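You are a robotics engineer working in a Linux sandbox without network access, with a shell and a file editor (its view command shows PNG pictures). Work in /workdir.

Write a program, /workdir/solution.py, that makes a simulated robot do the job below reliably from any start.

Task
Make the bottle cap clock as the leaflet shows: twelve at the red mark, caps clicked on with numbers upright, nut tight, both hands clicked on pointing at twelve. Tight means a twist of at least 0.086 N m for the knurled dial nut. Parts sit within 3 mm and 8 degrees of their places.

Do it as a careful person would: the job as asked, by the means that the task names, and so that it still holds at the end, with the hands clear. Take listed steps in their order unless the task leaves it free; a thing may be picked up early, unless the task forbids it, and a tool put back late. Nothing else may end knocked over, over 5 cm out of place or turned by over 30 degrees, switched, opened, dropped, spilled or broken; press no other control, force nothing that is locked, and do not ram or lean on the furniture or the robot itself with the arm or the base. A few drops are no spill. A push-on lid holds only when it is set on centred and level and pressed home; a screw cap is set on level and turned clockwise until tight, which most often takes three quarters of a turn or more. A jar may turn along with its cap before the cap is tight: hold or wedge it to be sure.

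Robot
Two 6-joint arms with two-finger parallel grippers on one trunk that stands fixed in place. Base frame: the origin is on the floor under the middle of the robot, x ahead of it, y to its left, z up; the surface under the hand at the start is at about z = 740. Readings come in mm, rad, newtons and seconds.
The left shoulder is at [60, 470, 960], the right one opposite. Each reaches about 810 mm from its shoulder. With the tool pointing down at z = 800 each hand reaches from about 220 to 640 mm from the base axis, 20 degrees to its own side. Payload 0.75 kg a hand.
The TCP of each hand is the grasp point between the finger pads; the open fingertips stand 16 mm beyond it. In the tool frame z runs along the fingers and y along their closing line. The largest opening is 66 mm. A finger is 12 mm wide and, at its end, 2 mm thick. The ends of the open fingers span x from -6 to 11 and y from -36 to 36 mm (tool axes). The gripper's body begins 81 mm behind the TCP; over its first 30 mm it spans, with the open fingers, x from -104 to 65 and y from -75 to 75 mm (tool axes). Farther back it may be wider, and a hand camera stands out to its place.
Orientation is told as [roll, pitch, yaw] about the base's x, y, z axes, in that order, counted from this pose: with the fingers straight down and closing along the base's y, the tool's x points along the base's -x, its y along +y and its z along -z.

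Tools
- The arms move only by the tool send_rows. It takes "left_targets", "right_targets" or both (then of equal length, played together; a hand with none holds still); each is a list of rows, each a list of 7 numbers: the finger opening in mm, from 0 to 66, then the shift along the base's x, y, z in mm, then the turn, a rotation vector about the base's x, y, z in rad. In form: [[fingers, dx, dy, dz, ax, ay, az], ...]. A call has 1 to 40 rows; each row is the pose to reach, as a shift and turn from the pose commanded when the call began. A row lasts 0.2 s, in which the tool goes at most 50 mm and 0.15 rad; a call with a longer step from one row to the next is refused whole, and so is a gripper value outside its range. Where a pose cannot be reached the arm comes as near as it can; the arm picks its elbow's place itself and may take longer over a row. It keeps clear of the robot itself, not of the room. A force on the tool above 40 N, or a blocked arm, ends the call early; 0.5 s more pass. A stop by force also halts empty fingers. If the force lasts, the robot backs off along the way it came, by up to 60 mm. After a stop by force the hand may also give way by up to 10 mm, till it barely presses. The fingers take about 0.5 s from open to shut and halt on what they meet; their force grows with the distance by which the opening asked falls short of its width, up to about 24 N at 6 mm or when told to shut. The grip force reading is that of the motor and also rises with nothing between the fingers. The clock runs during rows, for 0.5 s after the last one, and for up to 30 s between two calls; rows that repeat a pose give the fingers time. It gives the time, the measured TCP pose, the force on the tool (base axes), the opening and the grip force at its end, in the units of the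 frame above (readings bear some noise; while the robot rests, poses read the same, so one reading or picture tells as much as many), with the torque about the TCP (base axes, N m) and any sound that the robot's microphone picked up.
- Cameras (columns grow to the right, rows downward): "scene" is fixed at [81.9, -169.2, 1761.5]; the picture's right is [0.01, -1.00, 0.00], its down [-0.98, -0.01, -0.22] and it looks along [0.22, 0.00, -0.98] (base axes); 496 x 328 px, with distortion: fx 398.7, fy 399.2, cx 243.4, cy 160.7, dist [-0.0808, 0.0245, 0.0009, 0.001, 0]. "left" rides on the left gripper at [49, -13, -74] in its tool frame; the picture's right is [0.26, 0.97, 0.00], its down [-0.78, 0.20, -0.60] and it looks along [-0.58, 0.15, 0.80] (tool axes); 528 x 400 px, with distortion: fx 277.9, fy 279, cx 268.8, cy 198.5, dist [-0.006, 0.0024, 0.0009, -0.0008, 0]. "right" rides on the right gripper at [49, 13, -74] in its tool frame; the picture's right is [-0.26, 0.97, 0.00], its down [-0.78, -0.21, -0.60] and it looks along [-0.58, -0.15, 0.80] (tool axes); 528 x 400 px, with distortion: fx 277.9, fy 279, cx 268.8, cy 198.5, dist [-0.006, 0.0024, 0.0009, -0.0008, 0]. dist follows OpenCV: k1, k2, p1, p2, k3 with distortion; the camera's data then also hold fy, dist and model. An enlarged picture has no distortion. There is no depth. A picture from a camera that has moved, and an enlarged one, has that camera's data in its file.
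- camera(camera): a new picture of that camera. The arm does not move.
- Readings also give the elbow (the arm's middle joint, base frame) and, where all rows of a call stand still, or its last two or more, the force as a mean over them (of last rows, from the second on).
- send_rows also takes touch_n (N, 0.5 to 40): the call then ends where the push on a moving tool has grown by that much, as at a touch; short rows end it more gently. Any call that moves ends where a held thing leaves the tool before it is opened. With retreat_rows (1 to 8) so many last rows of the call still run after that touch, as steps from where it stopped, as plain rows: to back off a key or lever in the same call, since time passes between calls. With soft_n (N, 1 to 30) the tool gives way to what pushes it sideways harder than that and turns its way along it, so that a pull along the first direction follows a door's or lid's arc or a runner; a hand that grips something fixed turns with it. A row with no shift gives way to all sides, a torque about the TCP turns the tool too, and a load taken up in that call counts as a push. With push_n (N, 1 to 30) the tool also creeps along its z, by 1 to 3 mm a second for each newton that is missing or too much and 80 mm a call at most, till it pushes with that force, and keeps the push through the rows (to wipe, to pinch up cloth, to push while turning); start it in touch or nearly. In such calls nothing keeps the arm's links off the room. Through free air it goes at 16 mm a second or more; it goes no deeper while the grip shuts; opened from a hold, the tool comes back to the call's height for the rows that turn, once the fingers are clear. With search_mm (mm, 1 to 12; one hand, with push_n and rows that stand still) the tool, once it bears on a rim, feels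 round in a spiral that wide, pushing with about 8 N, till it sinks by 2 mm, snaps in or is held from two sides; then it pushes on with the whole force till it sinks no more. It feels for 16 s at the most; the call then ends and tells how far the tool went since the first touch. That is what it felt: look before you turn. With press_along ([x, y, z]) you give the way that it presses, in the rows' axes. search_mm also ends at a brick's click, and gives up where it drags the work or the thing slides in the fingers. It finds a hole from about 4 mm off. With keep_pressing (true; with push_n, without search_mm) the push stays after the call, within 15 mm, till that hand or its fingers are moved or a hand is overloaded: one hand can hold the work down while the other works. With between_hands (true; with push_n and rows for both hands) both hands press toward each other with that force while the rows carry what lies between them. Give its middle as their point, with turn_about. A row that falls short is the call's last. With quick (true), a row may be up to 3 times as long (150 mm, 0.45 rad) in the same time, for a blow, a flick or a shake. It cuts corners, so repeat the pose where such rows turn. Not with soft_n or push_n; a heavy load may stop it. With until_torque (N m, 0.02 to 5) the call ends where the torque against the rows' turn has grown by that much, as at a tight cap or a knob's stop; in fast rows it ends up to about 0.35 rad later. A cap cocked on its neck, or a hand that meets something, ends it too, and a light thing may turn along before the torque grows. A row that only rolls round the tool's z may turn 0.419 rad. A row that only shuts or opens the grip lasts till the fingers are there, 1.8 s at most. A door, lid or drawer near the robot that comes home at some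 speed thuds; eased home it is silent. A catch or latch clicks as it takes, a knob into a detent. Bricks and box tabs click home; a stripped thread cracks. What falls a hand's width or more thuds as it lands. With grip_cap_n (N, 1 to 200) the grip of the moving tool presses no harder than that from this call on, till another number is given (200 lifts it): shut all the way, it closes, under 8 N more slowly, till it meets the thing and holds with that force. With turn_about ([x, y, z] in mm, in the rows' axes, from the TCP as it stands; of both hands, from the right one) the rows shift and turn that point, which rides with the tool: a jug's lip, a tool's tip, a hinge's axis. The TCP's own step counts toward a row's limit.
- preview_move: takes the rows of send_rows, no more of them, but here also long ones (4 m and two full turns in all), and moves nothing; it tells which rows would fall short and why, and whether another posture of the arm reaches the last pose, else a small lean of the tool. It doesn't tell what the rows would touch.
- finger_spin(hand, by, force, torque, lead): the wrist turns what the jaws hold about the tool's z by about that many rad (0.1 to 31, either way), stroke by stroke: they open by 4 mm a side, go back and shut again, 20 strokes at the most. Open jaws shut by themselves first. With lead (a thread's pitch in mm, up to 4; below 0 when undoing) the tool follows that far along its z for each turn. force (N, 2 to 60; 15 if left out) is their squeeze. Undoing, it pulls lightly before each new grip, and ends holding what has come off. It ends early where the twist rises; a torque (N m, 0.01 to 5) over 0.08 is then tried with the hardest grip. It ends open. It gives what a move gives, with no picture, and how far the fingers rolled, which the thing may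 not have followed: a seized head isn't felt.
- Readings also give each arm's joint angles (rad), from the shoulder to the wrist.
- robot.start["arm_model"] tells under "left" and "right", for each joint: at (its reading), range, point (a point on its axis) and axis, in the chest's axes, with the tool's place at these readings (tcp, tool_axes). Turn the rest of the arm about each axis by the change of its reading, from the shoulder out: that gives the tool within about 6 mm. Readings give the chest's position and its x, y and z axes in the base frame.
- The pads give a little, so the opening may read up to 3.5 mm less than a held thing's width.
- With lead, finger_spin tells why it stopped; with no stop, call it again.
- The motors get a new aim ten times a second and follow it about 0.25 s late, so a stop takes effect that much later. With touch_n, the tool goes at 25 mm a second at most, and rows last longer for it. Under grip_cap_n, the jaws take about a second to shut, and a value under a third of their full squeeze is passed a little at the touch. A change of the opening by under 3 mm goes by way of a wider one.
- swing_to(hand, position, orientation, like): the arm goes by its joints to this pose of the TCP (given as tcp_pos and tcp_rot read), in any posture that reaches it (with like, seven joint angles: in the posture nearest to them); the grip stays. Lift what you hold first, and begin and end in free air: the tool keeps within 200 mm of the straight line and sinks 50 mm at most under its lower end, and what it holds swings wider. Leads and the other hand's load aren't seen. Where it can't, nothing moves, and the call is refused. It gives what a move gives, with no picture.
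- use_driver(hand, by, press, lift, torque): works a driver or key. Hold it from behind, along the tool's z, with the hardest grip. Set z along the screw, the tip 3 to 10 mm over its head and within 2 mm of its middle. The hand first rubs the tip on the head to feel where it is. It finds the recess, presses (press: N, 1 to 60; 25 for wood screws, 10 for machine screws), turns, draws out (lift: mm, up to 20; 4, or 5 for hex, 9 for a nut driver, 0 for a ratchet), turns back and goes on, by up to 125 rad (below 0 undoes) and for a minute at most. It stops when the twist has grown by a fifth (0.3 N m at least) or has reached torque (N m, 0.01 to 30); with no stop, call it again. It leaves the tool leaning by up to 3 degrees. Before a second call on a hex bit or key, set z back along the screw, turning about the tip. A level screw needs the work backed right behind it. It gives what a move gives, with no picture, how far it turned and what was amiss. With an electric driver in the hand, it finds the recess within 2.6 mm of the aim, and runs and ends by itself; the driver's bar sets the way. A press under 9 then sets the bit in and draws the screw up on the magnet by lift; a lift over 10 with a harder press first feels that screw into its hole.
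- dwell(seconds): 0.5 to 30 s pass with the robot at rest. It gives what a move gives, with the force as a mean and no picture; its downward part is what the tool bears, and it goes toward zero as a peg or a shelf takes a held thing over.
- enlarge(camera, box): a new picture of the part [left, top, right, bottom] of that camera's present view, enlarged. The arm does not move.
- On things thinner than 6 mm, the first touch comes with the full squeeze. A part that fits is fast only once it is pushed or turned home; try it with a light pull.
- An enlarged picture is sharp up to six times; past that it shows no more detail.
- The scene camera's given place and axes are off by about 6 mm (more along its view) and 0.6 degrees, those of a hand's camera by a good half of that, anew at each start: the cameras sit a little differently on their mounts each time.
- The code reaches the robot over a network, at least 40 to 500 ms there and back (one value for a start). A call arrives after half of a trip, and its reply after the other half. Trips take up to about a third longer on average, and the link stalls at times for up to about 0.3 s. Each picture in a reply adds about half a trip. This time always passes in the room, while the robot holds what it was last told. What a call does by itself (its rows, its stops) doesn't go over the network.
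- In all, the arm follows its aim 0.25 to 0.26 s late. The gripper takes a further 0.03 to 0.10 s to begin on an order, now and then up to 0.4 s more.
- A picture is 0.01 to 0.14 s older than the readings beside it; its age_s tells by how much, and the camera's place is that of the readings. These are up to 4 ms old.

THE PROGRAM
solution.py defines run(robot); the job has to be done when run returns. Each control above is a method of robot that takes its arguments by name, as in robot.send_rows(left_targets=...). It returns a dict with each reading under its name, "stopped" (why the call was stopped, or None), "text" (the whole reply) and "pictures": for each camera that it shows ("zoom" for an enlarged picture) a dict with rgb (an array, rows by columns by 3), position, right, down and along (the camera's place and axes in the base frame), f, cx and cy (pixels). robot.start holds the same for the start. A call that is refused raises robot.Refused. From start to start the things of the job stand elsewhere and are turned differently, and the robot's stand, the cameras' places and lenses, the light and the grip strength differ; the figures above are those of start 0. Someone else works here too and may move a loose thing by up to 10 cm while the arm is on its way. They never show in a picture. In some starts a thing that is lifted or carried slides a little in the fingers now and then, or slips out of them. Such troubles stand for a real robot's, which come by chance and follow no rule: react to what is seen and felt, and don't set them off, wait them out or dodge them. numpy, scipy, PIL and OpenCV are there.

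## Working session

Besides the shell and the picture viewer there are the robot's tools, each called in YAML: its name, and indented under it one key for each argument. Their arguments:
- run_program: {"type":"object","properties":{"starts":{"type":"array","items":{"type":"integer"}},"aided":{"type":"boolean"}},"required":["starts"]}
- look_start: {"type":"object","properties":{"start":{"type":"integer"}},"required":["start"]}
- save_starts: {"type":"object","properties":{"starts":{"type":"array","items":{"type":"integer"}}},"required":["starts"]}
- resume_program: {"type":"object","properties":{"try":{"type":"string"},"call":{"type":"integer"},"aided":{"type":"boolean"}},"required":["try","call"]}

Start 0 reads:
time: 0.0
left_tcp_pos: [351.6, 2.6, 969.5]
left_tcp_rot: [0.021, 0.014, -0.005]
left_contact_force: [-0.1, -0.2, 0.4]
left_torque: [0.05, 0.01, -0.02]
left_gripper_width: 66.0
left_gripper_force: 0.1
left_joint angles: [1.012, 0.819, 0.0, 0.592, 0.0, 1.756, 1.005]
left_elbow: [197.9, 249.9, 1121.0]
right_tcp_pos: [427.3, -421.4, 1018.2]
right_tcp_rot: [-0.002, 0.021, 0.002]
right_contact_force: [0.6, -0.5, 0.0]
right_torque: [-0.04, 0.03, 0.03]
right_gripper_width: 66.0
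right_gripper_force: 0.0
right_joint angles: [0.131, 0.059, 0.0, 1.639, 0.0, 1.464, 0.129]
right_elbow: [137.0, -460.2, 1256.1]
chest position: [-0.1, -0.1, 960.0]
chest axes: [[1.0, 0.0, 0.0], [0.0, 1.0, 0.0], [0.0, 0.0, 1.0]]
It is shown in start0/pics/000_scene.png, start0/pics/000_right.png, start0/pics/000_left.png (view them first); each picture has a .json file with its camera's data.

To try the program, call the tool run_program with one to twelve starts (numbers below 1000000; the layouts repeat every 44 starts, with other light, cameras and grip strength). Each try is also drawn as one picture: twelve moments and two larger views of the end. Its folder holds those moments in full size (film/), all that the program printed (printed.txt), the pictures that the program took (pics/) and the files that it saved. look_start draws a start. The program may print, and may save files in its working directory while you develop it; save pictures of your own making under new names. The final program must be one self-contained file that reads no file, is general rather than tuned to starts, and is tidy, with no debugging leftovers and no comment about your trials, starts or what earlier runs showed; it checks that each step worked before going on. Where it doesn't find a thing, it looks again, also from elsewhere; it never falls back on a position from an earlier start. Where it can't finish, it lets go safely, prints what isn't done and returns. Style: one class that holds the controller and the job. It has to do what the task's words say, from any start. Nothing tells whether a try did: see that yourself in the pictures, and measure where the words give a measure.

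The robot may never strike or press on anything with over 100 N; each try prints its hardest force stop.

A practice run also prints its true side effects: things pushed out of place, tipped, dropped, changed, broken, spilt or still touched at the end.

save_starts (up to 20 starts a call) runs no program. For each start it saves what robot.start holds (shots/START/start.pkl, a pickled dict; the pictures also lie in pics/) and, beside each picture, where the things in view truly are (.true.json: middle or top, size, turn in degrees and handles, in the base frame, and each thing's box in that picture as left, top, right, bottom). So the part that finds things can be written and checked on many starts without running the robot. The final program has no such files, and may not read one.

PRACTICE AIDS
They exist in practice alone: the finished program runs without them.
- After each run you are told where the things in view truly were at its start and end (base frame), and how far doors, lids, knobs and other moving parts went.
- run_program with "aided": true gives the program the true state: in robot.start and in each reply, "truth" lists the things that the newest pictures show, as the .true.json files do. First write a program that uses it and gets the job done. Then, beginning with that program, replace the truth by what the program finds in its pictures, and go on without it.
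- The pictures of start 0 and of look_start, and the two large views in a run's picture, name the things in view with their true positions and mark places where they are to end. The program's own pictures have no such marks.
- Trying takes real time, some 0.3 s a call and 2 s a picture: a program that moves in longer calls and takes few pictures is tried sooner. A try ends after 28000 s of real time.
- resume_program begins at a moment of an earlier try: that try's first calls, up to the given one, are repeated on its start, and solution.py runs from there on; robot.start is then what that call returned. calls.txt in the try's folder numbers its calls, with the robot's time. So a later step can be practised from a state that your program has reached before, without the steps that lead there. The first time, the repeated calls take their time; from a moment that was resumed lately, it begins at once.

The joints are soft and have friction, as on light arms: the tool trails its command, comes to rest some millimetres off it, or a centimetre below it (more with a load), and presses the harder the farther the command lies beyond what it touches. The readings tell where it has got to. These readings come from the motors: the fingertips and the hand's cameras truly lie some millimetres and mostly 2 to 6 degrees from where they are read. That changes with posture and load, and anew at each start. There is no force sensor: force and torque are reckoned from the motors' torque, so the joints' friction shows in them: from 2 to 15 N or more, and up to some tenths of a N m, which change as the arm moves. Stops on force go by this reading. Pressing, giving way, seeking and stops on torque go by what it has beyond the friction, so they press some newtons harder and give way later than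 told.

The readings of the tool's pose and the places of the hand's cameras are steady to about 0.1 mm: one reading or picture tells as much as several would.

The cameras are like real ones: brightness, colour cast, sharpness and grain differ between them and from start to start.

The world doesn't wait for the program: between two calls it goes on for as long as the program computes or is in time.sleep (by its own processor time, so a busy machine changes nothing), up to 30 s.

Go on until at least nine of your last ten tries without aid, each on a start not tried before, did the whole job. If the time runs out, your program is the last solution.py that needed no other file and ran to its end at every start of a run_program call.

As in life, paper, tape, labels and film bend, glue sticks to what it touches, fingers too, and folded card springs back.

```bash
cd /workdir; ls -laR . | head -50; for f in start0/pics/*.json; do echo $f; cat $f; echo; done; nproc; free -g; python3 -V; python3 -c "import cv2, scipy, numpy; print(cv2.__version__, scipy.__version__, numpy.__version__)"
```

```text
.:
total 16
drwxr-xr-x  4 agent agent 4096 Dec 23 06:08 .
drwxr-xr-x 22 root  root  4096 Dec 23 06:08 ..
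drwxr-xr-x  2 agent agent 4096 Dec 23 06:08 pics
drwxr-xr-x  3 agent agent 4096 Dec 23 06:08 start0

./pics:
total 8
drwxr-xr-x 2 agent agent 4096 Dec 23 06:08 .
drwxr-xr-x 4 agent agent 4096 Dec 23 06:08 ..

./start0:
total 12
drwxr-xr-x 3 agent agent 4096 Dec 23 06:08 .
drwxr-xr-x 4 agent agent 4096 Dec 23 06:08 ..
drwxr-xr-x 2 agent agent 4096 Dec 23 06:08 pics

./start0/pics:
total 820
drwxr-xr-x 2 agent agent   4096 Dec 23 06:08 .
drwxr-xr-x 3 agent agent   4096 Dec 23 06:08 ..
-rw-r--r-- 1 agent agent    274 Jan  1  1970 000_left.json
-rw-r--r-- 1 agent agent 311205 Jan  1  1970 000_left.png
-rw-r--r-- 1 agent agent    275 Jan  1  1970 000_right.json
-rw-r--r-- 1 agent agent 271578 Jan  1  1970 000_right.png
-rw-r--r-- 1 agent agent    270 Jan  1  1970 000_scene.json
-rw-r--r-- 1 agent agent 232392 Jan  1  1970 000_scene.png
start0/pics/000_left.json
{"position": [305.0, -11.5, 1042.6], "right": [-0.2495, 0.9681, 0.0246], "down": [0.7855, 0.1875, 0.5897], "along": [0.5663, 0.1665, -0.8072], "f": 277.9, "cx": 268.8, "cy": 198.5, "fy": 279.0, "dist": [-0.006, 0.0024, 0.0009, -0.0008, 0], "model": "radial", "age_s": 0.039}
start0/pics/000_right.json
{"position": [379.2, -408.2, 1093.9], "right": [0.2551, 0.9669, -0.007], "down": [0.7889, -0.2039, 0.5797], "along": [0.559, -0.1534, -0.8149], "f": 277.9, "cx": 268.8, "cy": 198.5, "fy": 279.0, "dist": [-0.006, 0.0024, 0.0009, -0.0008, 0], "model": "radial", "age_s": 0.017}
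start0/pics/000_scene.json
{"position": [81.9, -169.2, 1761.5], "right": [0.0099, -1.0, 0.0], "down": [-0.9753, -0.0097, -0.2205], "along": [0.2205, 0.0022, -0.9754], "f": 398.7, "cx": 243.4, "cy": 160.7, "fy": 399.2, "dist": [-0.0808, 0.0245, 0.0009, 0.001, 0], "model": "radial", "age_s": 0.061}
2
               total        used        free      shared  buff/cache   available
Mem:               3           0           3           0           0           3
Swap:              0           0           0
Python 3.13.15
4.12.0 1.16.1 2.3.5
```

View /workdir/start0/pics/000_scene.png

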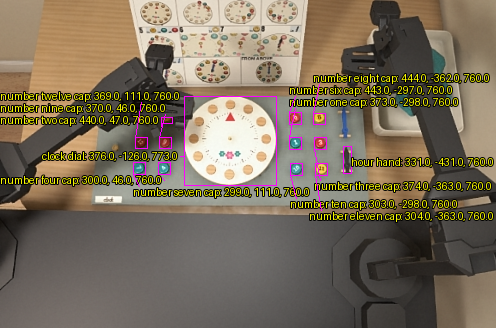

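View /workdir/start0/pics/000_right.png

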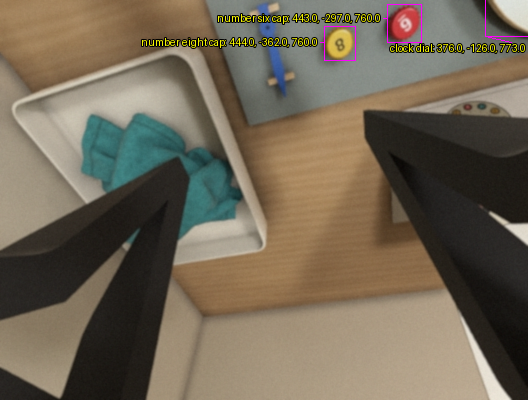

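View /workdir/start0/pics/000_left.png

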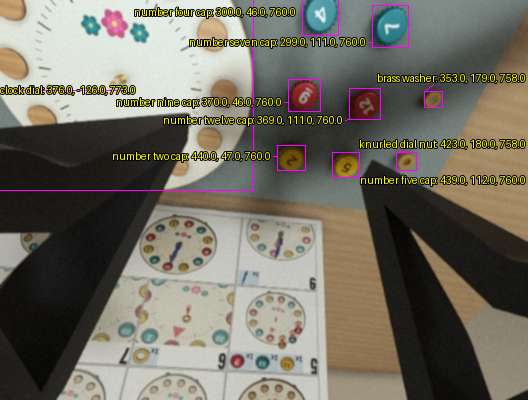

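save_starts:
  starts: [0,1,2,3,4,5,6,7,8,9,10,11,12,13,14,15,16,17,18,19]

```text
shots/0: start.pkl, pics/000_scene.true.json, pics/000_right.true.json, pics/000_left.true.json
shots/1: start.pkl, pics/000_scene.true.json, pics/000_right.true.json, pics/000_left.true.json
shots/2: start.pkl, pics/000_scene.true.json, pics/000_right.true.json, pics/000_left.true.json
shots/3: start.pkl, pics/000_scene.true.json, pics/000_right.true.json, pics/000_left.true.json
shots/4: start.pkl, pics/000_scene.true.json, pics/000_right.true.json, pics/000_left.true.json
shots/5: start.pkl, pics/000_scene.true.json, pics/000_right.true.json, pics/000_left.true.json
shots/6: start.pkl, pics/000_scene.true.json, pics/000_right.true.json, pics/000_left.true.json
shots/7: start.pkl, pics/000_scene.true.json, pics/000_right.true.json, pics/000_left.true.json
shots/8: start.pkl, pics/000_scene.true.json, pics/000_right.true.json, pics/000_left.true.json
shots/9: start.pkl, pics/000_scene.true.json, pics/000_right.true.json, pics/000_left.true.json
shots/10: start.pkl, pics/000_scene.true.json, pics/000_right.true.json, pics/000_left.true.json
shots/11: start.pkl, pics/000_scene.true.json, pics/000_right.true.json, pics/000_left.true.json
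shots/12: start.pkl, pics/000_scene.true.json, pics/000_right.true.json, pics/000_left.true.json
shots/13: start.pkl, pics/000_scene.true.json, pics/000_right.true.json, pics/000_left.true.json
shots/14: start.pkl, pics/000_scene.true.json, pics/000_right.true.json, pics/000_left.true.json
shots/15: start.pkl, pics/000_scene.true.json, pics/000_right.true.json, pics/000_left.true.json
shots/16: start.pkl, pics/000_scene.true.json, pics/000_right.true.json, pics/000_left.true.json
shots/17: start.pkl, pics/000_scene.true.json, pics/000_right.true.json, pics/000_left.true.json
shots/18: start.pkl, pics/000_scene.true.json, pics/000_right.true.json, pics/000_left.true.json
shots/19: start.pkl, pics/000_scene.true.json, pics/000_right.true.json, pics/000_left.true.json
```

```bash
cd /workdir; ls -R shots/0; cat shots/0/pics/000_scene.true.json; echo; python3 -c "
import pickle
d=pickle.load(open('shots/0/start.pkl','rb'))
for k,v in d.items():
    if k=='pictures':
        for c,p in v.items(): print(c,{a:(b if a!='rgb' else b.shape) for a,b in p.items()})
    else: print(k,':',v)
"
```

```text
shots/0:
pics
start.pkl

shots/0/pics:
000_left.json
000_left.png
000_left.true.json
000_right.json
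000_right.png
000_right.true.json
000_scene.json
000_scene.png
000_scene.true.json
{"time_s": 0.0, "things": [{"name": "clock dial", "centre": [376.0, -126.0, 773.0], "size": [240.0, 240.0, 48.0], "yaw": -89.0, "tilt": 0, "foot_top_z": [749.0, 796.0], "box": [184, 96, 276, 185]}, {"name": "brass washer", "centre": [353.0, 179.0, 758.0], "size": [16.0, 16.0, 2.0], "yaw": 91.0, "tilt": 0, "foot_top_z": [757.0, 759.0]}, {"name": "number one cap", "centre": [373.0, -298.0, 760.0], "size": [32.0, 32.0, 6.0], "yaw": -69.0, "tilt": 0, "foot_top_z": [757.0, 763.0], "box": [289, 137, 301, 149]}, {"name": "number two cap", "centre": [440.0, 47.0, 760.0], "size": [32.0, 32.0, 6.0], "yaw": -124.0, "tilt": 0, "foot_top_z": [757.0, 763.0], "box": [161, 117, 172, 123]}, {"name": "number three cap", "centre": [374.0, -363.0, 760.0], "size": [32.0, 32.0, 6.0], "yaw": -81.0, "tilt": 0, "foot_top_z": [757.0, 763.0], "box": [314, 137, 326, 149]}, {"name": "number four cap", "centre": [300.0, 46.0, 760.0], "size": [32.0, 32.0, 6.0], "yaw": -34.0, "tilt": 0, "foot_top_z": [757.0, 763.0], "box": [158, 162, 170, 174]}, {"name": "number five cap", "centre": [439.0, 112.0, 760.0], "size": [32.0, 32.0, 6.0], "yaw": -104.0, "tilt": 0, "foot_top_z": [757.0, 763.0]}, {"name": "number six cap", "centre": [443.0, -297.0, 760.0], "size": [32.0, 32.0, 6.0], "yaw": -59.0, "tilt": 0, "foot_top_z": [757.0, 763.0], "box": [289, 112, 301, 124]}, {"name": "number seven cap", "centre": [299.0, 111.0, 760.0], "size": [32.0, 32.0, 6.0], "yaw": -149.0, "tilt": 0, "foot_top_z": [757.0, 763.0], "box": [133, 162, 145, 174]}, {"name": "number eight cap", "centre": [444.0, -362.0, 760.0], "size": [32.0, 32.0, 6.0], "yaw": -77.0, "tilt": 0, "foot_top_z": [757.0, 763.0], "box": [313, 113, 325, 124]}, {"name": "number nine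 cap", "centre": [370.0, 46.0, 760.0], "size": [32.0, 32.0, 6.0], "yaw": -114.0, "tilt": 0, "foot_top_z": [757.0, 763.0], "box": [159, 137, 171, 148]}, {"name": "number ten cap", "centre": [303.0, -298.0, 760.0], "size": [32.0, 32.0, 6.0], "yaw": -49.0, "tilt": 0, "foot_top_z": [757.0, 763.0], "box": [290, 163, 302, 175]}, {"name": "number eleven cap", "centre": [304.0, -363.0, 760.0], "size": [32.0, 32.0, 6.0], "yaw": -97.0, "tilt": 0, "foot_top_z": [757.0, 763.0], "box": [315, 163, 327, 175]}, {"name": "number twelve cap", "centre": [369.0, 111.0, 760.0], "size": [32.0, 32.0, 6.0], "yaw": -134.0, "tilt": 0, "foot_top_z": [757.0, 763.0], "box": [135, 137, 147, 148]}, {"name": "knurled dial nut", "centre": [423.0, 180.0, 758.0], "size": [20.0, 19.0, 6.0], "yaw": 91.0, "tilt": 0, "foot_top_z": [755.0, 761.0]}, {"name": "hour hand", "centre": [331.0, -431.0, 760.0], "size": [16.0, 72.0, 6.0], "yaw": -89.0, "tilt": 0, "foot_top_z": [757.0, 762.0], "box": [343, 146, 351, 173]}]}
stopped : None
text : time: 0.0
left_tcp_pos: [351.6, 2.6, 969.5]
left_tcp_rot: [0.021, 0.014, -0.005]
left_contact_force: [-0.1, -0.2, 0.4]
left_torque: [0.05, 0.01, -0.02]
left_gripper_width: 66.0
left_gripper_force: 0.1
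left_joint angles: [1.012, 0.819, 0.0, 0.592, 0.0, 1.756, 1.005]
left_elbow: [197.9, 249.9, 1121.0]
right_tcp_pos: [427.3, -421.4, 1018.2]
right_tcp_rot: [-0.002, 0.021, 0.002]
right_contact_force: [0.6, -0.5, 0.0]
right_torque: [-0.04, 0.03, 0.03]
right_gripper_width: 66.0
right_gripper_force: 0.0
right_joint angles: [0.131, 0.059, 0.0, 1.639, 0.0, 1.464, 0.129]
right_elbow: [137.0, -460.2, 1256.1]
chest position: [-0.1, -0.1, 960.0]
chest axes: [[1.0, 0.0, 0.0], [0.0, 1.0, 0.0], [0.0, 0.0, 1.0]]
time : 0.0
left_tcp_pos : [351.6, 2.6, 969.5]
left_tcp_rot : [0.021, 0.014, -0.005]
left_contact_force : [-0.1, -0.2, 0.4]
left_torque : [0.05, 0.01, -0.02]
left_gripper_width : 66.0
left_gripper_force : 0.1
left_joint angles : [1.012, 0.819, 0.0, 0.592, 0.0, 1.756, 1.005]
left_elbow : [197.9, 249.9, 1121.0]
right_tcp_pos : [427.3, -421.4, 1018.2]
right_tcp_rot : [-0.002, 0.021, 0.002]
right_contact_force : [0.6, -0.5, 0.0]
right_torque : [-0.04, 0.03, 0.03]
right_gripper_width : 66.0
right_gripper_force : 0.0
right_joint angles : [0.131, 0.059, 0.0, 1.639, 0.0, 1.464, 0.129]
right_elbow : [137.0, -460.2, 1256.1]
chest position : [-0.1, -0.1, 960.0]
chest axes : [[1.0, 0.0, 0.0], [0.0, 1.0, 0.0], [0.0, 0.0, 1.0]]
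scene {'position': array([  81.9, -169.2, 1761.5]), 'right': array([ 0.0099, -1.    ,  0.    ]), 'down': array([-0.9753, -0.0097, -0.2205]), 'along': array([ 0.2205,  0.0022, -0.9754]), 'f': 398.7, 'cx': 243.4, 'cy': 160.7, 'fy': 399.2, 'dist': array([-0.0808,  0.0245,  0.0009,  0.001 ,  0.    ]), 'model': 'radial', 'age_s': 0.061, 'rgb': (328, 496, 3)}
right {'position': array([ 379.2, -408.2, 1093.9]), 'right': array([ 0.2551,  0.9669, -0.007 ]), 'down': array([ 0.7889, -0.2039,  0.5797]), 'along': array([ 0.559 , -0.1534, -0.8149]), 'f': 277.9, 'cx': 268.8, 'cy': 198.5, 'fy': 279.0, 'dist': array([-0.006 ,  0.0024,  0.0009, -0.0008,  0.    ]), 'model': 'radial', 'age_s': 0.017, 'rgb': (400, 528, 3)}
left {'position': array([ 305. ,  -11.5, 1042.6]), 'right': array([-0.2495,  0.9681,  0.0246]), 'down': array([0.7855, 0.1875, 0.5897]), 'along': array([ 0.5663,  0.1665, -0.8072]), 'f': 277.9, 'cx': 268.8, 'cy': 198.5, 'fy': 279.0, 'dist': array([-0.006 ,  0.0024,  0.0009, -0.0008,  0.    ]), 'model': 'radial', 'age_s': 0.039, 'rgb': (400, 528, 3)}
arm_model : {'left': {'at': [1.01281, 0.81926, 0.0, 0.59132, 0.00035, 1.7565, 1.00601], 'range': [[-3.05433, 3.05433], [-1.81514, 1.22173], [0.0, 0.0], [0.03491, 3.10669], [-3.05433, 3.05433], [-1.8326, 2.19911], [-3.05433, 3.05433]], 'point': [[60.0, 470.0, -48.1], [60.0, 470.0, 0.0], [60.0, 470.0, 0.0], [197.6, 249.5, 161.3], [302.1, 82.0, 193.2], [354.4, -1.7, 209.1], [352.9, 0.5, 104.4]], 'axis': [[0.0, 0.0, -1.0], [0.8484, 0.5294, 0.0], [0.0, 0.0, 0.0], [0.8484, 0.5294, 0.0], [-0.5227, 0.8375, -0.1594], [0.8484, 0.5294, -0.0004], [0.0138, -0.0215, 0.9997]], 'slides': [False, False, False, False, False, False, False], 'tcp': [351.7, 2.6, 9.4], 'tool_axes': [[-0.9999, 0.006, 0.0132], [0.0063, 0.9998, 0.0214], [-0.013, 0.0215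, -0.9997]]}, 'right': {'at': [0.13142, 0.05952, 0.0, 1.63904, 0.00087, 1.46468, 0.12933], 'range': [[-3.05433, 3.05433], [-1.81514, 1.22173], [0.0, 0.0], [0.03491, 3.10669], [-3.05433, 3.05433], [-1.8326, 2.19911], [-3.05433, 3.05433]], 'point': [[60.0, -470.0, -48.0], [60.0, -470.0, 0.0], [60.0, -470.0, 0.0], [136.6, -459.9, 295.9], [333.3, -433.9, 270.5], [431.6, -420.9, 257.7], [429.4, -421.1, 153.0]], 'axis': [[0.0, 0.0, 1.0], [-0.131, 0.9914, 0.0], [0.0, 0.0, 0.0], [-0.131, 0.9914, 0.0], [0.9833, 0.1299, -0.1273], [-0.1309, 0.9914, 0.0008], [-0.0214, -0.002, -0.9998]], 'slides': [False, False, False, False, False, False, False], 'tcp': [427.4, -421.3, 58.1], 'tool_axes': [[-0.9998, -0.0012, 0.0206], [-0.0012, 1.0, -0.002], [-0.0206, -0.002, -0.9998]]}}
```

```bash
cd /workdir; mkdir -p v; python3 -c "
import cv2, numpy as np
ims=[cv2.imread(f'shots/{i}/pics/000_scene.png') for i in range(12)]
print([i.shape for i in ims])
ims=[cv2.resize(i,(496,328)) for i in ims]
cv2.imwrite('v/a.png', np.vstack([np.hstack(ims[r*3:r*3+3]) for r in range(4)]))
"
python3 - <<'E'
import json,pickle
for i in range(20):
    th={}
    for c in ['scene','left','right']:
        for t in json.load(open(f'/workdir/shots/{i}/pics/000_{c}.true.json'))['things']: th[t['name']]=t
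    d=pickle.load(open(f'/workdir/shots/{i}/start.pkl','rb'))
    print(i, [ (k.split()[-2] if 'hand' in k else k.split()[-1], [int(x) for x in th[k]['centre']], int(th[k]['yaw'])) for k in th if 'cap' not in k], d['left_tcp_pos'], d['right_tcp_pos'])
E
```

```text
[(328, 496, 3), (328, 496, 3), (328, 496, 3), (328, 496, 3), (328, 496, 3), (328, 496, 3), (328, 496, 3), (328, 496, 3), (328, 496, 3), (328, 496, 3), (328, 496, 3), (328, 496, 3)]
0 [('dial', [376, -126, 773], -89), ('washer', [353, 179, 758], 91), ('nut', [423, 180, 758], 91), ('hour', [331, -431, 760], -89)] [351.6, 2.6, 969.5] [427.3, -421.4, 1018.2]
1 [('dial', [480, -110, 773], -90), ('washer', [458, 194, 758], 90), ('nut', [528, 195, 758], 90), ('hour', [432, -416, 760], -90)] [288.4, 1.5, 1044.9] [366.8, -340.1, 1102.6]
2 [('dial', [459, -7, 773], -90), ('washer', [439, 298, 758], 90), ('nut', [509, 297, 758], 90), ('hour', [410, -312, 760], -90)] [340.1, 95.9, 1003.5] [362.1, -207.0, 997.7]
3 [('dial', [520, -13, 773], -89), ('washer', [497, 292, 758], 91), ('nut', [567, 292, 758], 91), ('hour', [474, -319, 760], -89)] [330.3, 124.4, 1010.2] [352.1, -224.5, 1064.4]
4 [('dial', [407, -16, 773], -7), ('washer', [452, 290, 758], 91), ('nut', [522, 291, 758], 91), ('hour', [433, -320, 760], -89)] [337.9, 101.4, 972.4] [350.9, -225.8, 1010.0]
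5 [('dial', [462, -28, 773], -90), ('washer', [443, 277, 758], 90), ('nut', [513, 277, 758], 90), ('hour', [413, -333, 760], -90)] [273.6, 94.6, 1062.0] [336.8, -247.9, 1081.9]
6 [('dial', [461, -73, 773], -91), ('washer', [446, 232, 758], 89), ('nut', [516, 231, 758], 89), ('hour', [408, -377, 760], -91)] [351.4, 19.9, 970.0] [374.5, -331.6, 998.3]
7 [('dial', [462, -25, 773], -89), ('washer', [436, 280, 758], 91), ('nut', [506, 281, 758], 91), ('hour', [419, -330, 760], -89)] [344.5, 78.5, 971.1] [378.8, -296.4, 993.4]
8 [('dial', [414, -10, 773], -91), ('washer', [399, 295, 758], 89), ('nut', [469, 294, 758], 89), ('hour', [360, -314, 760], -91)] [334.2, 114.3, 1034.8] [368.0, -197.4, 1029.7]
9 [('dial', [464, -15, 773], -90), ('nut', [516, 290, 758], 90), ('hour', [413, -319, 760], -90), ('minute', [519, -320, 760], -90)] [336.0, 108.1, 998.7] [304.2, -181.3, 1070.2]
10 [('dial', [420, -58, 773], -89), ('washer', [396, 246, 758], 91), ('nut', [466, 247, 758], 91), ('hour', [376, -364, 760], -89)] [350.6, 27.3, 969.5] [391.5, -325.6, 1006.5]
11 [('dial', [418, -125, 773], -91), ('washer', [405, 181, 758], 89), ('nut', [475, 179, 758], 89), ('hour', [362, -428, 760], -91)] [352.3, 2.5, 969.9] [332.8, -378.4, 1032.2]
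12 [('dial', [476, -8, 773], -179), ('washer', [502, 311, 758], 90), ('nut', [572, 311, 758], 90), ('hour', [475, -299, 760], -90)] [344.1, 74.9, 972.2] [370.8, -191.7, 1022.1]
13 [('dial', [510, -25, 773], -90), ('washer', [487, 280, 758], 90), ('nut', [557, 281, 758], 90), ('hour', [463, -330, 760], -90)] [345.0, 73.4, 1003.1] [302.8, -183.4, 1093.6]
14 [('dial', [473, -7, 773], -89), ('washer', [449, 297, 758], 91), ('nut', [519, 298, 758], 91), ('hour', [427, -313, 760], -89)] [340.8, 94.6, 1033.6] [356.6, -217.9, 1066.2]
15 [('dial', [420, -31, 773], -90), ('washer', [397, 274, 758], 90), ('nut', [467, 275, 758], 90), ('hour', [373, -336, 760], -90)] [348.9, 50.3, 970.4] [365.6, -202.0, 1032.0]
16 [('dial', [375, -25, 773], -90), ('washer', [355, 280, 758], 90), ('nut', [425, 280, 758], 90), ('hour', [326, -330, 760], -90)] [349.4, 46.7, 970.2] [351.8, -225.2, 1067.0]
17 [('dial', [377, -30, 773], -89), ('washer', [354, 274, 758], 91), ('nut', [424, 275, 758], 91), ('hour', [331, -336, 760], -89)] [287.7, 28.9, 1039.9] [359.5, -212.0, 1050.1]
18 [('dial', [379, -12, 773], -91), ('washer', [362, 294, 758], 89), ('nut', [432, 293, 758], 89), ('hour', [328, -316, 760], -91)] [348.6, 52.9, 970.8] [389.3, -285.0, 1044.0]
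19 [('dial', [467, -19, 773], -88), ('washer', [436, 285, 758], 92), ('nut', [506, 287, 758], 92), ('hour', [428, -326, 760], -88)] [336.4, 107.9, 1031.2] [361.2, -210.2, 1021.2]
```

View /workdir/v/a.png

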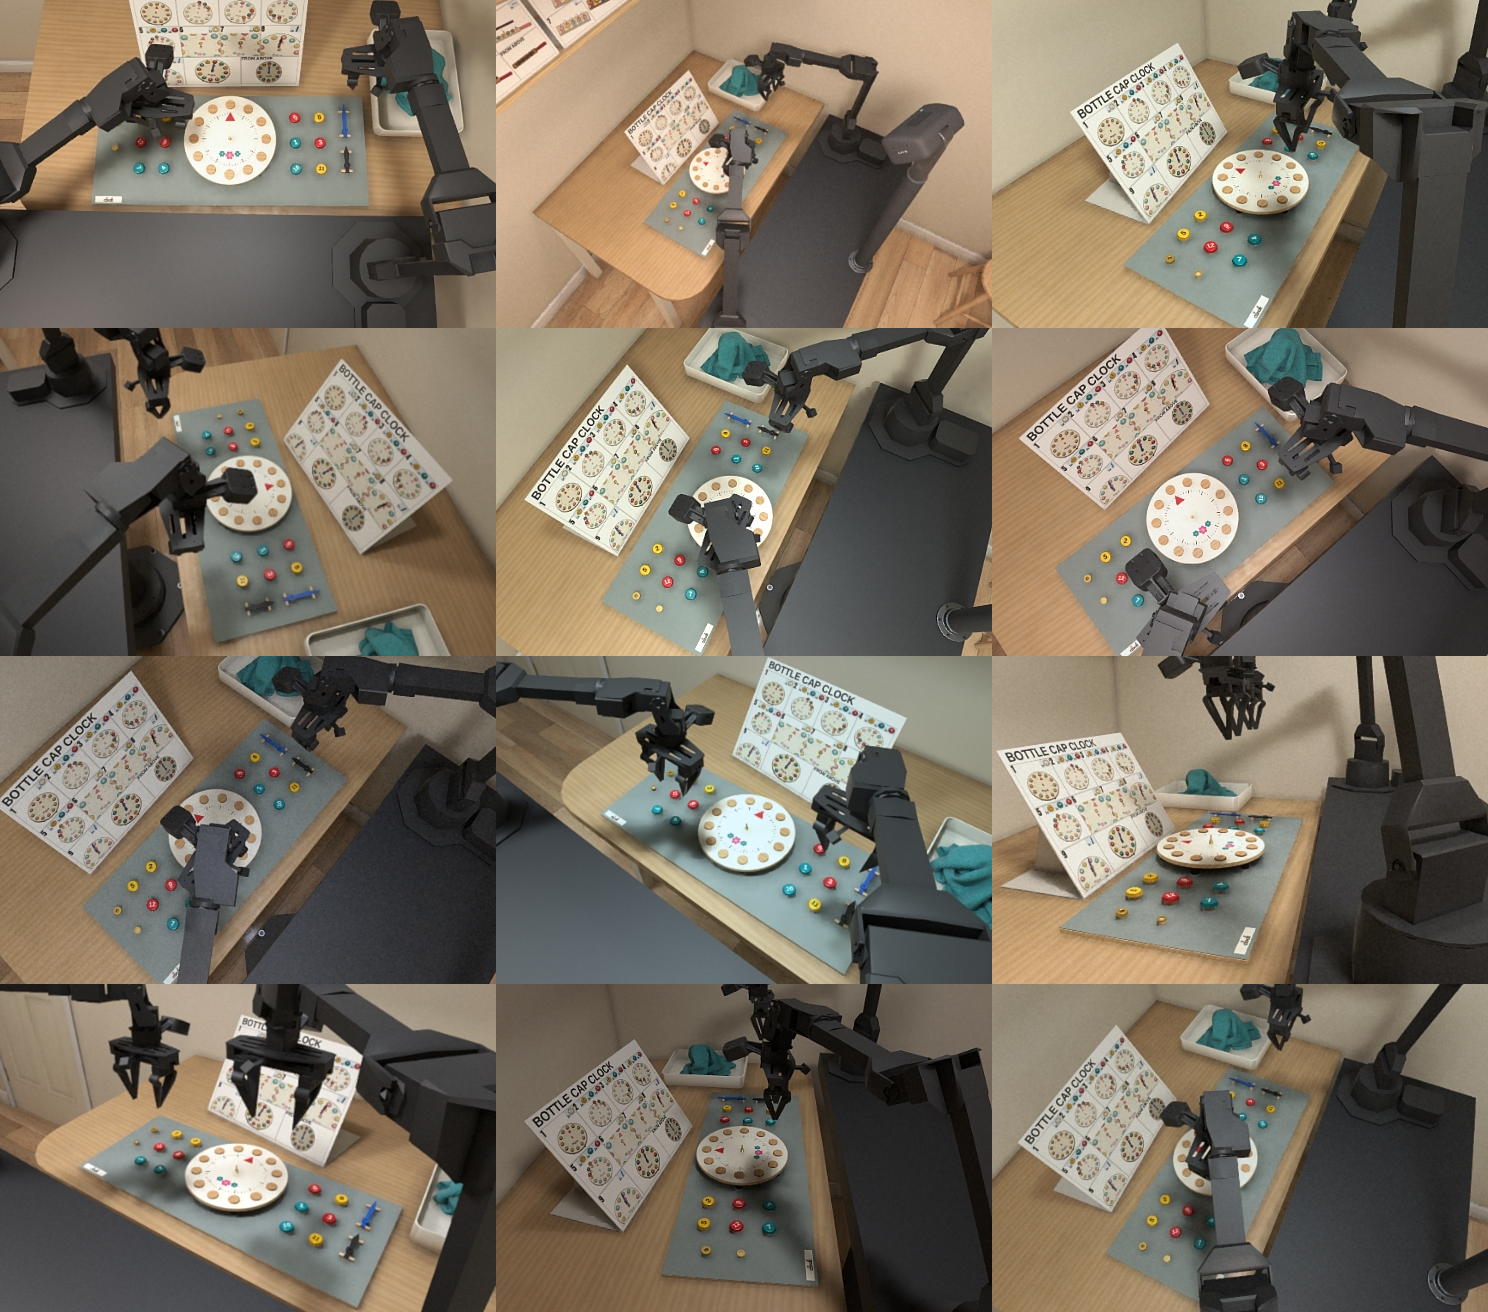

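save_starts:
  starts: [20,21,22,23,24,25,26,27,28,29,30,31,32,33,34,35,36,37,38,39]

```text
shots/20: start.pkl, pics/000_scene.true.json, pics/000_right.true.json, pics/000_left.true.json
shots/21: start.pkl, pics/000_scene.true.json, pics/000_right.true.json, pics/000_left.true.json
shots/22: start.pkl, pics/000_scene.true.json, pics/000_right.true.json, pics/000_left.true.json
shots/23: start.pkl, pics/000_scene.true.json, pics/000_right.true.json, pics/000_left.true.json
shots/24: start.pkl, pics/000_scene.true.json, pics/000_right.true.json, pics/000_left.true.json
shots/25: start.pkl, pics/000_scene.true.json, pics/000_right.true.json, pics/000_left.true.json
shots/26: start.pkl, pics/000_scene.true.json, pics/000_right.true.json, pics/000_left.true.json
shots/27: start.pkl, pics/000_scene.true.json, pics/000_right.true.json, pics/000_left.true.json
shots/28: start.pkl, pics/000_scene.true.json, pics/000_right.true.json, pics/000_left.true.json
shots/29: start.pkl, pics/000_scene.true.json, pics/000_right.true.json, pics/000_left.true.json
shots/30: start.pkl, pics/000_scene.true.json, pics/000_right.true.json, pics/000_left.true.json
shots/31: start.pkl, pics/000_scene.true.json, pics/000_right.true.json, pics/000_left.true.json
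shots/32: start.pkl, pics/000_scene.true.json, pics/000_right.true.json, pics/000_left.true.json
shots/33: start.pkl, pics/000_scene.true.json, pics/000_right.true.json, pics/000_left.true.json
shots/34: start.pkl, pics/000_scene.true.json, pics/000_right.true.json, pics/000_left.true.json
shots/35: start.pkl, pics/000_scene.true.json, pics/000_right.true.json, pics/000_left.true.json
shots/36: start.pkl, pics/000_scene.true.json, pics/000_right.true.json, pics/000_left.true.json
shots/37: start.pkl, pics/000_scene.true.json, pics/000_right.true.json, pics/000_left.true.json
shots/38: start.pkl, pics/000_scene.true.json, pics/000_right.true.json, pics/000_left.true.json
shots/39: start.pkl, pics/000_scene.true.json, pics/000_right.true.json, pics/000_left.true.json
```

save_starts:
  starts: [40,41,42,43,44,45,48,56]

```text
shots/40: start.pkl, pics/000_scene.true.json, pics/000_right.true.json, pics/000_left.true.json
shots/41: start.pkl, pics/000_scene.true.json, pics/000_right.true.json, pics/000_left.true.json
shots/42: start.pkl, pics/000_scene.true.json, pics/000_right.true.json, pics/000_left.true.json
shots/43: start.pkl, pics/000_scene.true.json, pics/000_right.true.json, pics/000_left.true.json
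shots/44: start.pkl, pics/000_scene.true.json, pics/000_right.true.json, pics/000_left.true.json
shots/45: start.pkl, pics/000_scene.true.json, pics/000_right.true.json, pics/000_left.true.json
shots/48: start.pkl, pics/000_scene.true.json, pics/000_right.true.json, pics/000_left.true.json
shots/56: start.pkl, pics/000_scene.true.json, pics/000_right.true.json, pics/000_left.true.json
```

look_start:
  start: 4

```text
time: 0.0
left_tcp_pos: [337.9, 101.4, 972.4]
left_tcp_rot: [0.018, 0.014, -0.003]
left_contact_force: [0.3, 0.3, -0.5]
left_torque: [-0.08, 0.03, 0.0]
left_gripper_width: 66.1
left_gripper_force: 0.0
left_joint angles: [0.925, 0.391, 0.0, 1.323, 0.002, 1.452, 0.92]
left_elbow: [162.1, 335.1, 1215.0]
right_tcp_pos: [350.9, -225.8, 1010.0]
right_tcp_rot: [-0.012, 0.017, 0.002]
right_contact_force: [-0.2, 0.5, -0.2]
right_torque: [-0.02, 0.05, -0.04]
right_gripper_width: 66.1
right_gripper_force: 0.1
right_joint angles: [0.696, 0.093, 0.0, 1.623, 0.002, 1.447, 0.693]
right_elbow: [127.0, -414.1, 1253.1]
chest position: [-0.1, 0.1, 960.0]
chest axes: [[1.0, 0.0, 0.0], [0.0, 1.0, 0.0], [0.0, 0.0, 1.0]]
pictures: runs/004_start4/pics/000_scene.png, runs/004_start4/pics/000_right.png, runs/004_start4/pics/000_left.png
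```

```bash
cd /workdir; python3 - <<'E'
import json,pickle,numpy as np
def load(i):
    th={}
    for c in ['scene','left','right']:
        for t in json.load(open(f'/workdir/shots/{i}/pics/000_{c}.true.json'))['things']: th[t['name']]=t
    return th
names='one two three four five six seven eight nine ten eleven twelve'.split()
for i in list(range(46))+[48,56]:
    th=load(i)
    d=th['clock dial']
    c=np.array(d['centre'])
    if i in (0,1,4,12,44,45,48,56):
        print(i,'dial',d['centre'],d['yaw'], ' '.join(f"{n+1}:({th[f'number {k} cap']['centre'][0]-c[0]:.0f},{th[f'number {k} cap']['centre'][1]-c[1]:.0f},{th[f'number {k} cap']['yaw']:.0f})" for n,k in enumerate(names) if f'number {k} cap' in th))
    else: print(i,d['centre'],d['yaw'],th.get('hour hand',{}).get('centre'),th.get('hour hand',{}).get('yaw'), th['number one cap']['centre'],th['number one cap']['yaw'])
print(load(9)['minute hand'])
print(set(k for i in range(44) for k in load(i)))
E
```

```text
0 dial [376.0, -126.0, 773.0] -89.0 1:(-3,-172,-69) 2:(64,173,-124) 3:(-2,-237,-81) 4:(-76,172,-34) 5:(63,238,-104) 6:(67,-171,-59) 7:(-77,237,-149) 8:(68,-236,-77) 9:(-6,172,-114) 10:(-73,-172,-49) 11:(-72,-237,-97) 12:(-7,237,-134)
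1 dial [480.0, -110.0, 773.0] -90.0 1:(-4,-172,-70) 2:(64,172,-125) 3:(-4,-237,-82) 4:(-76,171,-35) 5:(64,237,-105) 6:(66,-172,-60) 7:(-76,236,-150) 8:(66,-237,-78) 9:(-6,171,-115) 10:(-74,-173,-50) 11:(-74,-238,-98) 12:(-6,236,-135)
2 [459.0, -7.0, 773.0] -90.0 [410.0, -312.0, 760.0] -90.0 [454.0, -179.0, 760.0] -70.0
3 [520.0, -13.0, 773.0] -89.0 [474.0, -319.0, 760.0] -89.0 [516.0, -185.0, 760.0] -69.0
4 dial [407.0, -16.0, 773.0] -7.0 1:(68,-170,-69) 2:(132,175,-124) 3:(69,-235,-81) 4:(-8,172,-34) 5:(131,240,-104) 6:(138,-169,-59) 7:(-9,237,-149) 8:(139,-234,-77) 9:(62,173,-114) 10:(-2,-172,-49) 11:(-1,-237,-97) 12:(61,238,-134)
5 [462.0, -28.0, 773.0] -90.0 [413.0, -333.0, 760.0] -90.0 [457.0, -200.0, 760.0] -70.0
6 [461.0, -73.0, 773.0] -91.0 [408.0, -377.0, 760.0] -91.0 [454.0, -245.0, 760.0] -71.0
7 [462.0, -25.0, 773.0] -89.0 [419.0, -330.0, 760.0] -89.0 [460.0, -197.0, 760.0] -69.0
8 [414.0, -10.0, 773.0] -91.0 [360.0, -314.0, 760.0] -91.0 [406.0, -182.0, 760.0] -71.0
9 [464.0, -15.0, 773.0] -90.0 [413.0, -319.0, 760.0] -90.0 [458.0, -187.0, 760.0] -70.0
10 [420.0, -58.0, 773.0] -89.0 [376.0, -364.0, 760.0] -89.0 [418.0, -230.0, 760.0] -69.0
11 [418.0, -125.0, 773.0] -91.0 [362.0, -428.0, 760.0] -91.0 [409.0, -297.0, 760.0] -71.0
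12 dial [476.0, -8.0, 773.0] -179.0 1:(43,-158,-70) 2:(112,186,-125) 3:(43,-223,-82) 4:(-28,186,-35) 5:(111,251,-105) 6:(113,-158,-60) 7:(-29,251,-150) 8:(113,-223,-78) 9:(42,186,-115) 10:(-27,-158,-50) 11:(-27,-223,-98) 12:(41,251,-135)
13 [510.0, -25.0, 773.0] -90.0 [463.0, -330.0, 760.0] -90.0 [506.0, -197.0, 760.0] -70.0
14 [473.0, -7.0, 773.0] -89.0 [427.0, -313.0, 760.0] -89.0 [470.0, -179.0, 760.0] -69.0
15 [420.0, -31.0, 773.0] -90.0 [373.0, -336.0, 760.0] -90.0 [416.0, -203.0, 760.0] -70.0
16 [375.0, -25.0, 773.0] -90.0 [326.0, -330.0, 760.0] -90.0 [370.0, -197.0, 760.0] -70.0
17 [377.0, -30.0, 773.0] -89.0 [331.0, -336.0, 760.0] -89.0 [374.0, -202.0, 760.0] -69.0
18 [379.0, -12.0, 773.0] -91.0 [328.0, -316.0, 760.0] -91.0 [373.0, -184.0, 760.0] -71.0
19 [467.0, -19.0, 773.0] -88.0 [428.0, -326.0, 760.0] -88.0 [468.0, -191.0, 760.0] -68.0
20 [452.0, -79.0, 773.0] -175.0 [411.0, -380.0, 760.0] -91.0 [457.0, -248.0, 760.0] -71.0
21 [420.0, -44.0, 773.0] -91.0 [364.0, -348.0, 760.0] -91.0 [411.0, -216.0, 760.0] -71.0
22 [472.0, -26.0, 773.0] -89.0 [429.0, -332.0, 760.0] -89.0 [471.0, -198.0, 760.0] -69.0
23 [466.0, -24.0, 773.0] -89.0 [420.0, -330.0, 760.0] -89.0 [463.0, -196.0, 760.0] -69.0
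24 [378.0, -24.0, 773.0] -89.0 [332.0, -330.0, 760.0] -89.0 [375.0, -197.0, 760.0] -69.0
25 [412.0, -70.0, 773.0] -89.0 [366.0, -375.0, 760.0] -89.0 [409.0, -242.0, 760.0] -69.0
26 [480.0, -5.0, 773.0] -90.0 [432.0, -310.0, 760.0] -90.0 [476.0, -177.0, 760.0] -70.0
27 [426.0, -127.0, 773.0] -87.0 [426.0, -430.0, 760.0] -90.0 [470.0, -297.0, 760.0] -70.0
28 [378.0, -23.0, 773.0] -90.0 [329.0, -328.0, 760.0] -90.0 [373.0, -195.0, 760.0] -70.0
29 [481.0, -8.0, 773.0] -90.0 [431.0, -313.0, 760.0] -90.0 [475.0, -180.0, 760.0] -70.0
30 [375.0, -9.0, 773.0] -90.0 [326.0, -314.0, 760.0] -90.0 [370.0, -181.0, 760.0] -70.0
31 [475.0, -25.0, 773.0] -90.0 [426.0, -330.0, 760.0] -90.0 [470.0, -197.0, 760.0] -70.0
32 [525.0, -25.0, 773.0] -90.0 [476.0, -330.0, 760.0] -90.0 [520.0, -197.0, 760.0] -70.0
33 [419.0, -99.0, 773.0] -89.0 [377.0, -405.0, 760.0] -89.0 [418.0, -271.0, 760.0] -69.0
34 [425.0, -75.0, 773.0] -90.0 [376.0, -380.0, 760.0] -90.0 [420.0, -247.0, 760.0] -70.0
35 [411.0, -6.0, 773.0] -90.0 [365.0, -312.0, 760.0] -90.0 [408.0, -178.0, 760.0] -70.0
36 [417.0, -116.0, 773.0] -91.0 [362.0, -420.0, 760.0] -91.0 [408.0, -288.0, 760.0] -71.0
37 [520.0, -15.0, 773.0] -89.0 [474.0, -321.0, 760.0] -89.0 [516.0, -187.0, 760.0] -69.0
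38 [419.0, -60.0, 773.0] -91.0 [366.0, -365.0, 760.0] -91.0 [412.0, -232.0, 760.0] -71.0
39 [425.0, -65.0, 773.0] -89.0 [379.0, -370.0, 760.0] -89.0 [421.0, -237.0, 760.0] -69.0
40 [423.0, -20.0, 773.0] -91.0 [366.0, -324.0, 760.0] -91.0 [414.0, -192.0, 760.0] -71.0
41 [375.0, 2.0, 773.0] -90.0 [326.0, -303.0, 760.0] -90.0 [370.0, -170.0, 760.0] -70.0
42 [467.0, -30.0, 773.0] -91.0 [412.0, -334.0, 760.0] -91.0 [459.0, -202.0, 760.0] -71.0
43 [521.0, -27.0, 773.0] -88.0 [481.0, -333.0, 760.0] -88.0 [521.0, -199.0, 760.0] -68.0
44 dial [376.0, -126.0, 773.0] -89.0 1:(-3,-172,-69) 2:(64,173,-124) 3:(-2,-237,-81) 4:(-76,172,-34) 5:(63,238,-104) 6:(67,-171,-59) 7:(-77,237,-149) 8:(68,-236,-77) 9:(-6,172,-114) 10:(-73,-172,-49) 11:(-72,-237,-97) 12:(-7,237,-134)
45 dial [480.0, -110.0, 773.0] -90.0 1:(-4,-172,-70) 2:(64,172,-125) 3:(-4,-237,-82) 4:(-76,171,-35) 5:(64,237,-105) 6:(66,-172,-60) 7:(-76,236,-150) 8:(66,-237,-78) 9:(-6,171,-115) 10:(-74,-173,-50) 11:(-74,-238,-98) 12:(-6,236,-135)
48 dial [407.0, -16.0, 773.0] -7.0 1:(68,-170,-69) 2:(132,175,-124) 3:(69,-235,-81) 4:(-8,172,-34) 5:(131,240,-104) 6:(138,-169,-59) 7:(-9,237,-149) 8:(139,-234,-77) 9:(62,173,-114) 10:(-2,-172,-49) 11:(-1,-237,-97) 12:(61,238,-134)
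56 dial [476.0, -8.0, 773.0] -179.0 1:(43,-158,-70) 2:(112,186,-125) 3:(43,-223,-82) 4:(-28,186,-35) 5:(111,251,-105) 6:(113,-158,-60) 7:(-29,251,-150) 8:(113,-223,-78) 9:(42,186,-115) 10:(-27,-158,-50) 11:(-27,-223,-98) 12:(41,251,-135)
{'name': 'minute hand', 'centre': [519.0, -320.0, 760.0], 'size': [16.0, 94.0, 6.0], 'yaw': -90.0, 'tilt': 0, 'foot_top_z': [757.0, 762.0], 'box': [216, 180, 237, 223]}
{'number ten cap', 'knurled dial nut', 'number six cap', 'number nine cap', 'number four cap', 'number one cap', 'number eleven cap', 'number five cap', 'brass washer', 'number three cap', 'minute hand', 'number twelve cap', 'hour hand', 'number two cap', 'number eight cap', 'number seven cap', 'clock dial'}
```

View /workdir/runs/004_start4/pics/000_left.png

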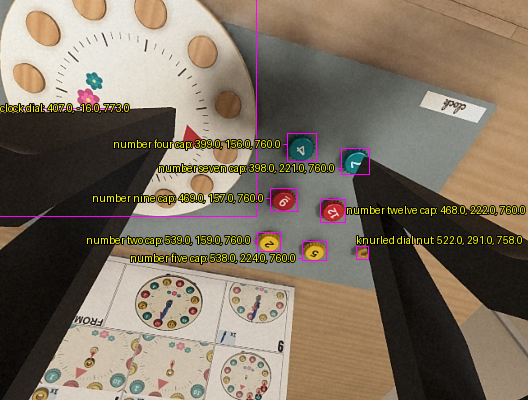

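```bash
cd /workdir; python3 - <<'E'
import json,pickle,numpy as np
def load(i):
    th={}
    for c in ['scene','left','right']:
        for t in json.load(open(f'/workdir/shots/{i}/pics/000_{c}.true.json'))['things']: th[t['name']]=t
    return th
names='one two three four five six seven eight nine ten eleven twelve'.split()
rel={}
for i in range(44):
    th=load(i)
    o=th['number one cap']; a=np.radians(o['yaw']+70); R=np.array([[np.cos(a),np.sin(a)],[-np.sin(a),np.cos(a)]])
    for k,t in th.items():
        rel.setdefault(k,[]).append([*(R@(np.array(t['centre'][:2])-o['centre'][:2])),t['yaw']-o['yaw']-70, t['centre'][2]])
for k,v in rel.items():
    v=np.array(v); print(k,len(v),np.median(v,0).round(1),(v.max(0)-v.min(0)).round(1))
for i in range(44):
    d=pickle.load(open(f'/workdir/shots/{i}/start.pkl','rb'))
    p=d['pictures']
    if i%4==0 or i in(1,2,3): print(i,d['arm_model']['left']['point'][1],d['arm_model']['right']['point'][1],d['chest position'],p['scene']['position'],p['scene']['f'],p['left']['f'],p['left']['cx'],p['left']['rgb'].shape)
E
cat > solution.py <<'E'
import numpy as np, cv2
def run(robot):
    print([m for m in dir(robot) if not m.startswith('__')])
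    r=robot.enlarge(camera='scene',box=[20,70,150,200])
    print(r.keys(), r['text'], {k:(v if k!='rgb' else v.shape) for k,v in r['pictures']['zoom'].items()})
    robot.enlarge(camera='scene',box=[80,40,240,220])
    robot.enlarge(camera='scene',box=[210,140,330,230])
E
```

```text
clock dial 44 [  5. 172. -90. 773.] [ 72.   14.9 171.    0. ]
brass washer 40 [-15. 477.  90. 758.] [9.3 1.9 0.  0. ]
number one cap 44 [  0.   0. -70. 760.] [0. 0. 0. 0.]
number two cap 44 [  70.  344. -125.  760.] [6.1 2.4 0.  0. ]
number three cap 44 [  0. -65. -82. 760.] [2.1 1.  0.  0. ]
number four cap 44 [-70. 344. -35. 760.] [6.  2.2 0.  0. ]
number five cap 44 [  70.  409. -105.  760.] [8.3 2.4 0.  0. ]
number six cap 44 [ 70.   0. -60. 760.] [0.  2.4 0.  0. ]
number seven cap 44 [ -70.  409. -150.  760.] [8.3 2.2 0.  0. ]
number eight cap 44 [ 70. -65. -78. 760.] [2.1 2.4 0.  0. ]
number nine cap 44 [   0.  344. -115.  760.] [6.  1.2 0.  0. ]
number ten cap 44 [-70.   0. -50. 760.] [1.1 2.2 0.  0. ]
number eleven cap 44 [-70. -65. -98. 760.] [2.1 2.2 0.  0. ]
number twelve cap 44 [   0.  409. -135.  760.] [8.3 1.3 0.  0. ]
knurled dial nut 41 [ 55.3 477.   90.  758. ] [8.7 2.  0.  0. ]
hour hand 44 [ -44. -133.  -90.  760.] [3.  2.2 0.  0. ]
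minute hand 7 [  62. -133.  -90.  760.] [2.  1.2 0.  0. ]
0 [60.0, 470.0, 0.0] [60.0, -470.0, 0.0] [-0.1, -0.1, 960.0] [  81.9 -169.2 1761.5] 398.7 277.9 268.8 (400, 528, 3)
1 [60.0, 470.0, 0.0] [60.0, -470.0, 0.0] [0.2, -0.1, 959.9] [-112.5  688.7 2229.2] 408.8 277.9 268.8 (400, 528, 3)
2 [60.0, 470.0, 0.0] [60.0, -470.0, 0.0] [-0.1, -0.0, 960.0] [ 146.3  658.1 1393.5] 384.0 277.9 268.8 (400, 528, 3)
3 [60.0, 470.0, 0.0] [60.0, -470.0, 0.0] [-0.0, -0.1, 959.9] [ 387.1 -500.  1624.3] 354.3 277.9 268.8 (400, 528, 3)
4 [60.0, 470.0, 0.0] [60.0, -470.0, 0.0] [-0.1, 0.1, 960.0] [ 233.2  276.2 1722.2] 356.9 277.9 268.8 (400, 528, 3)
8 [60.0, 470.0, 0.0] [60.0, -470.0, 0.0] [-0.0, 0.0, 960.2] [ 156.7  810.2 1081.4] 408.8 277.9 268.8 (400, 528, 3)
12 [60.0, 470.0, 0.0] [60.0, -470.0, 0.0] [0.1, -0.1, 960.0] [ 283.7   58.2 1765.3] 390.4 277.9 268.8 (400, 528, 3)
16 [60.0, 470.0, 0.0] [60.0, -470.0, 0.0] [-0.1, -0.0, 960.0] [-251.7 -489.9 1381.4] 408.8 277.9 268.8 (400, 528, 3)
20 [60.0, 470.0, 0.0] [60.0, -470.0, 0.0] [0.1, -0.1, 959.9] [  41.   266.  1630.5] 390.3 277.9 268.8 (400, 528, 3)
24 [60.0, 470.0, 0.0] [60.0, -470.0, 0.0] [0.0, -0.1, 960.2] [ 101.5  743.  1233.9] 408.8 277.9 268.8 (400, 528, 3)
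28 [60.0, 470.0, 0.0] [60.0, -470.0, 0.0] [0.2, -0.1, 959.9] [   5.6   42.6 2095.5] 408.8 277.9 268.8 (400, 528, 3)
32 [60.0, 470.0, 0.0] [60.0, -470.0, 0.0] [0.2, 0.2, 960.1] [ 230.6  676.  1345.3] 376.1 277.9 268.8 (400, 528, 3)
36 [60.0, 470.0, 0.0] [60.0, -470.0, 0.0] [0.0, 0.0, 959.9] [  91.7 -596.7 1574. ] 365.4 277.9 268.8 (400, 528, 3)
40 [60.0, 470.0, 0.0] [60.0, -470.0, 0.0] [-0.0, -0.2, 960.1] [  44.2  649.7 1884.2] 408.8 277.9 268.8 (400, 528, 3)
```

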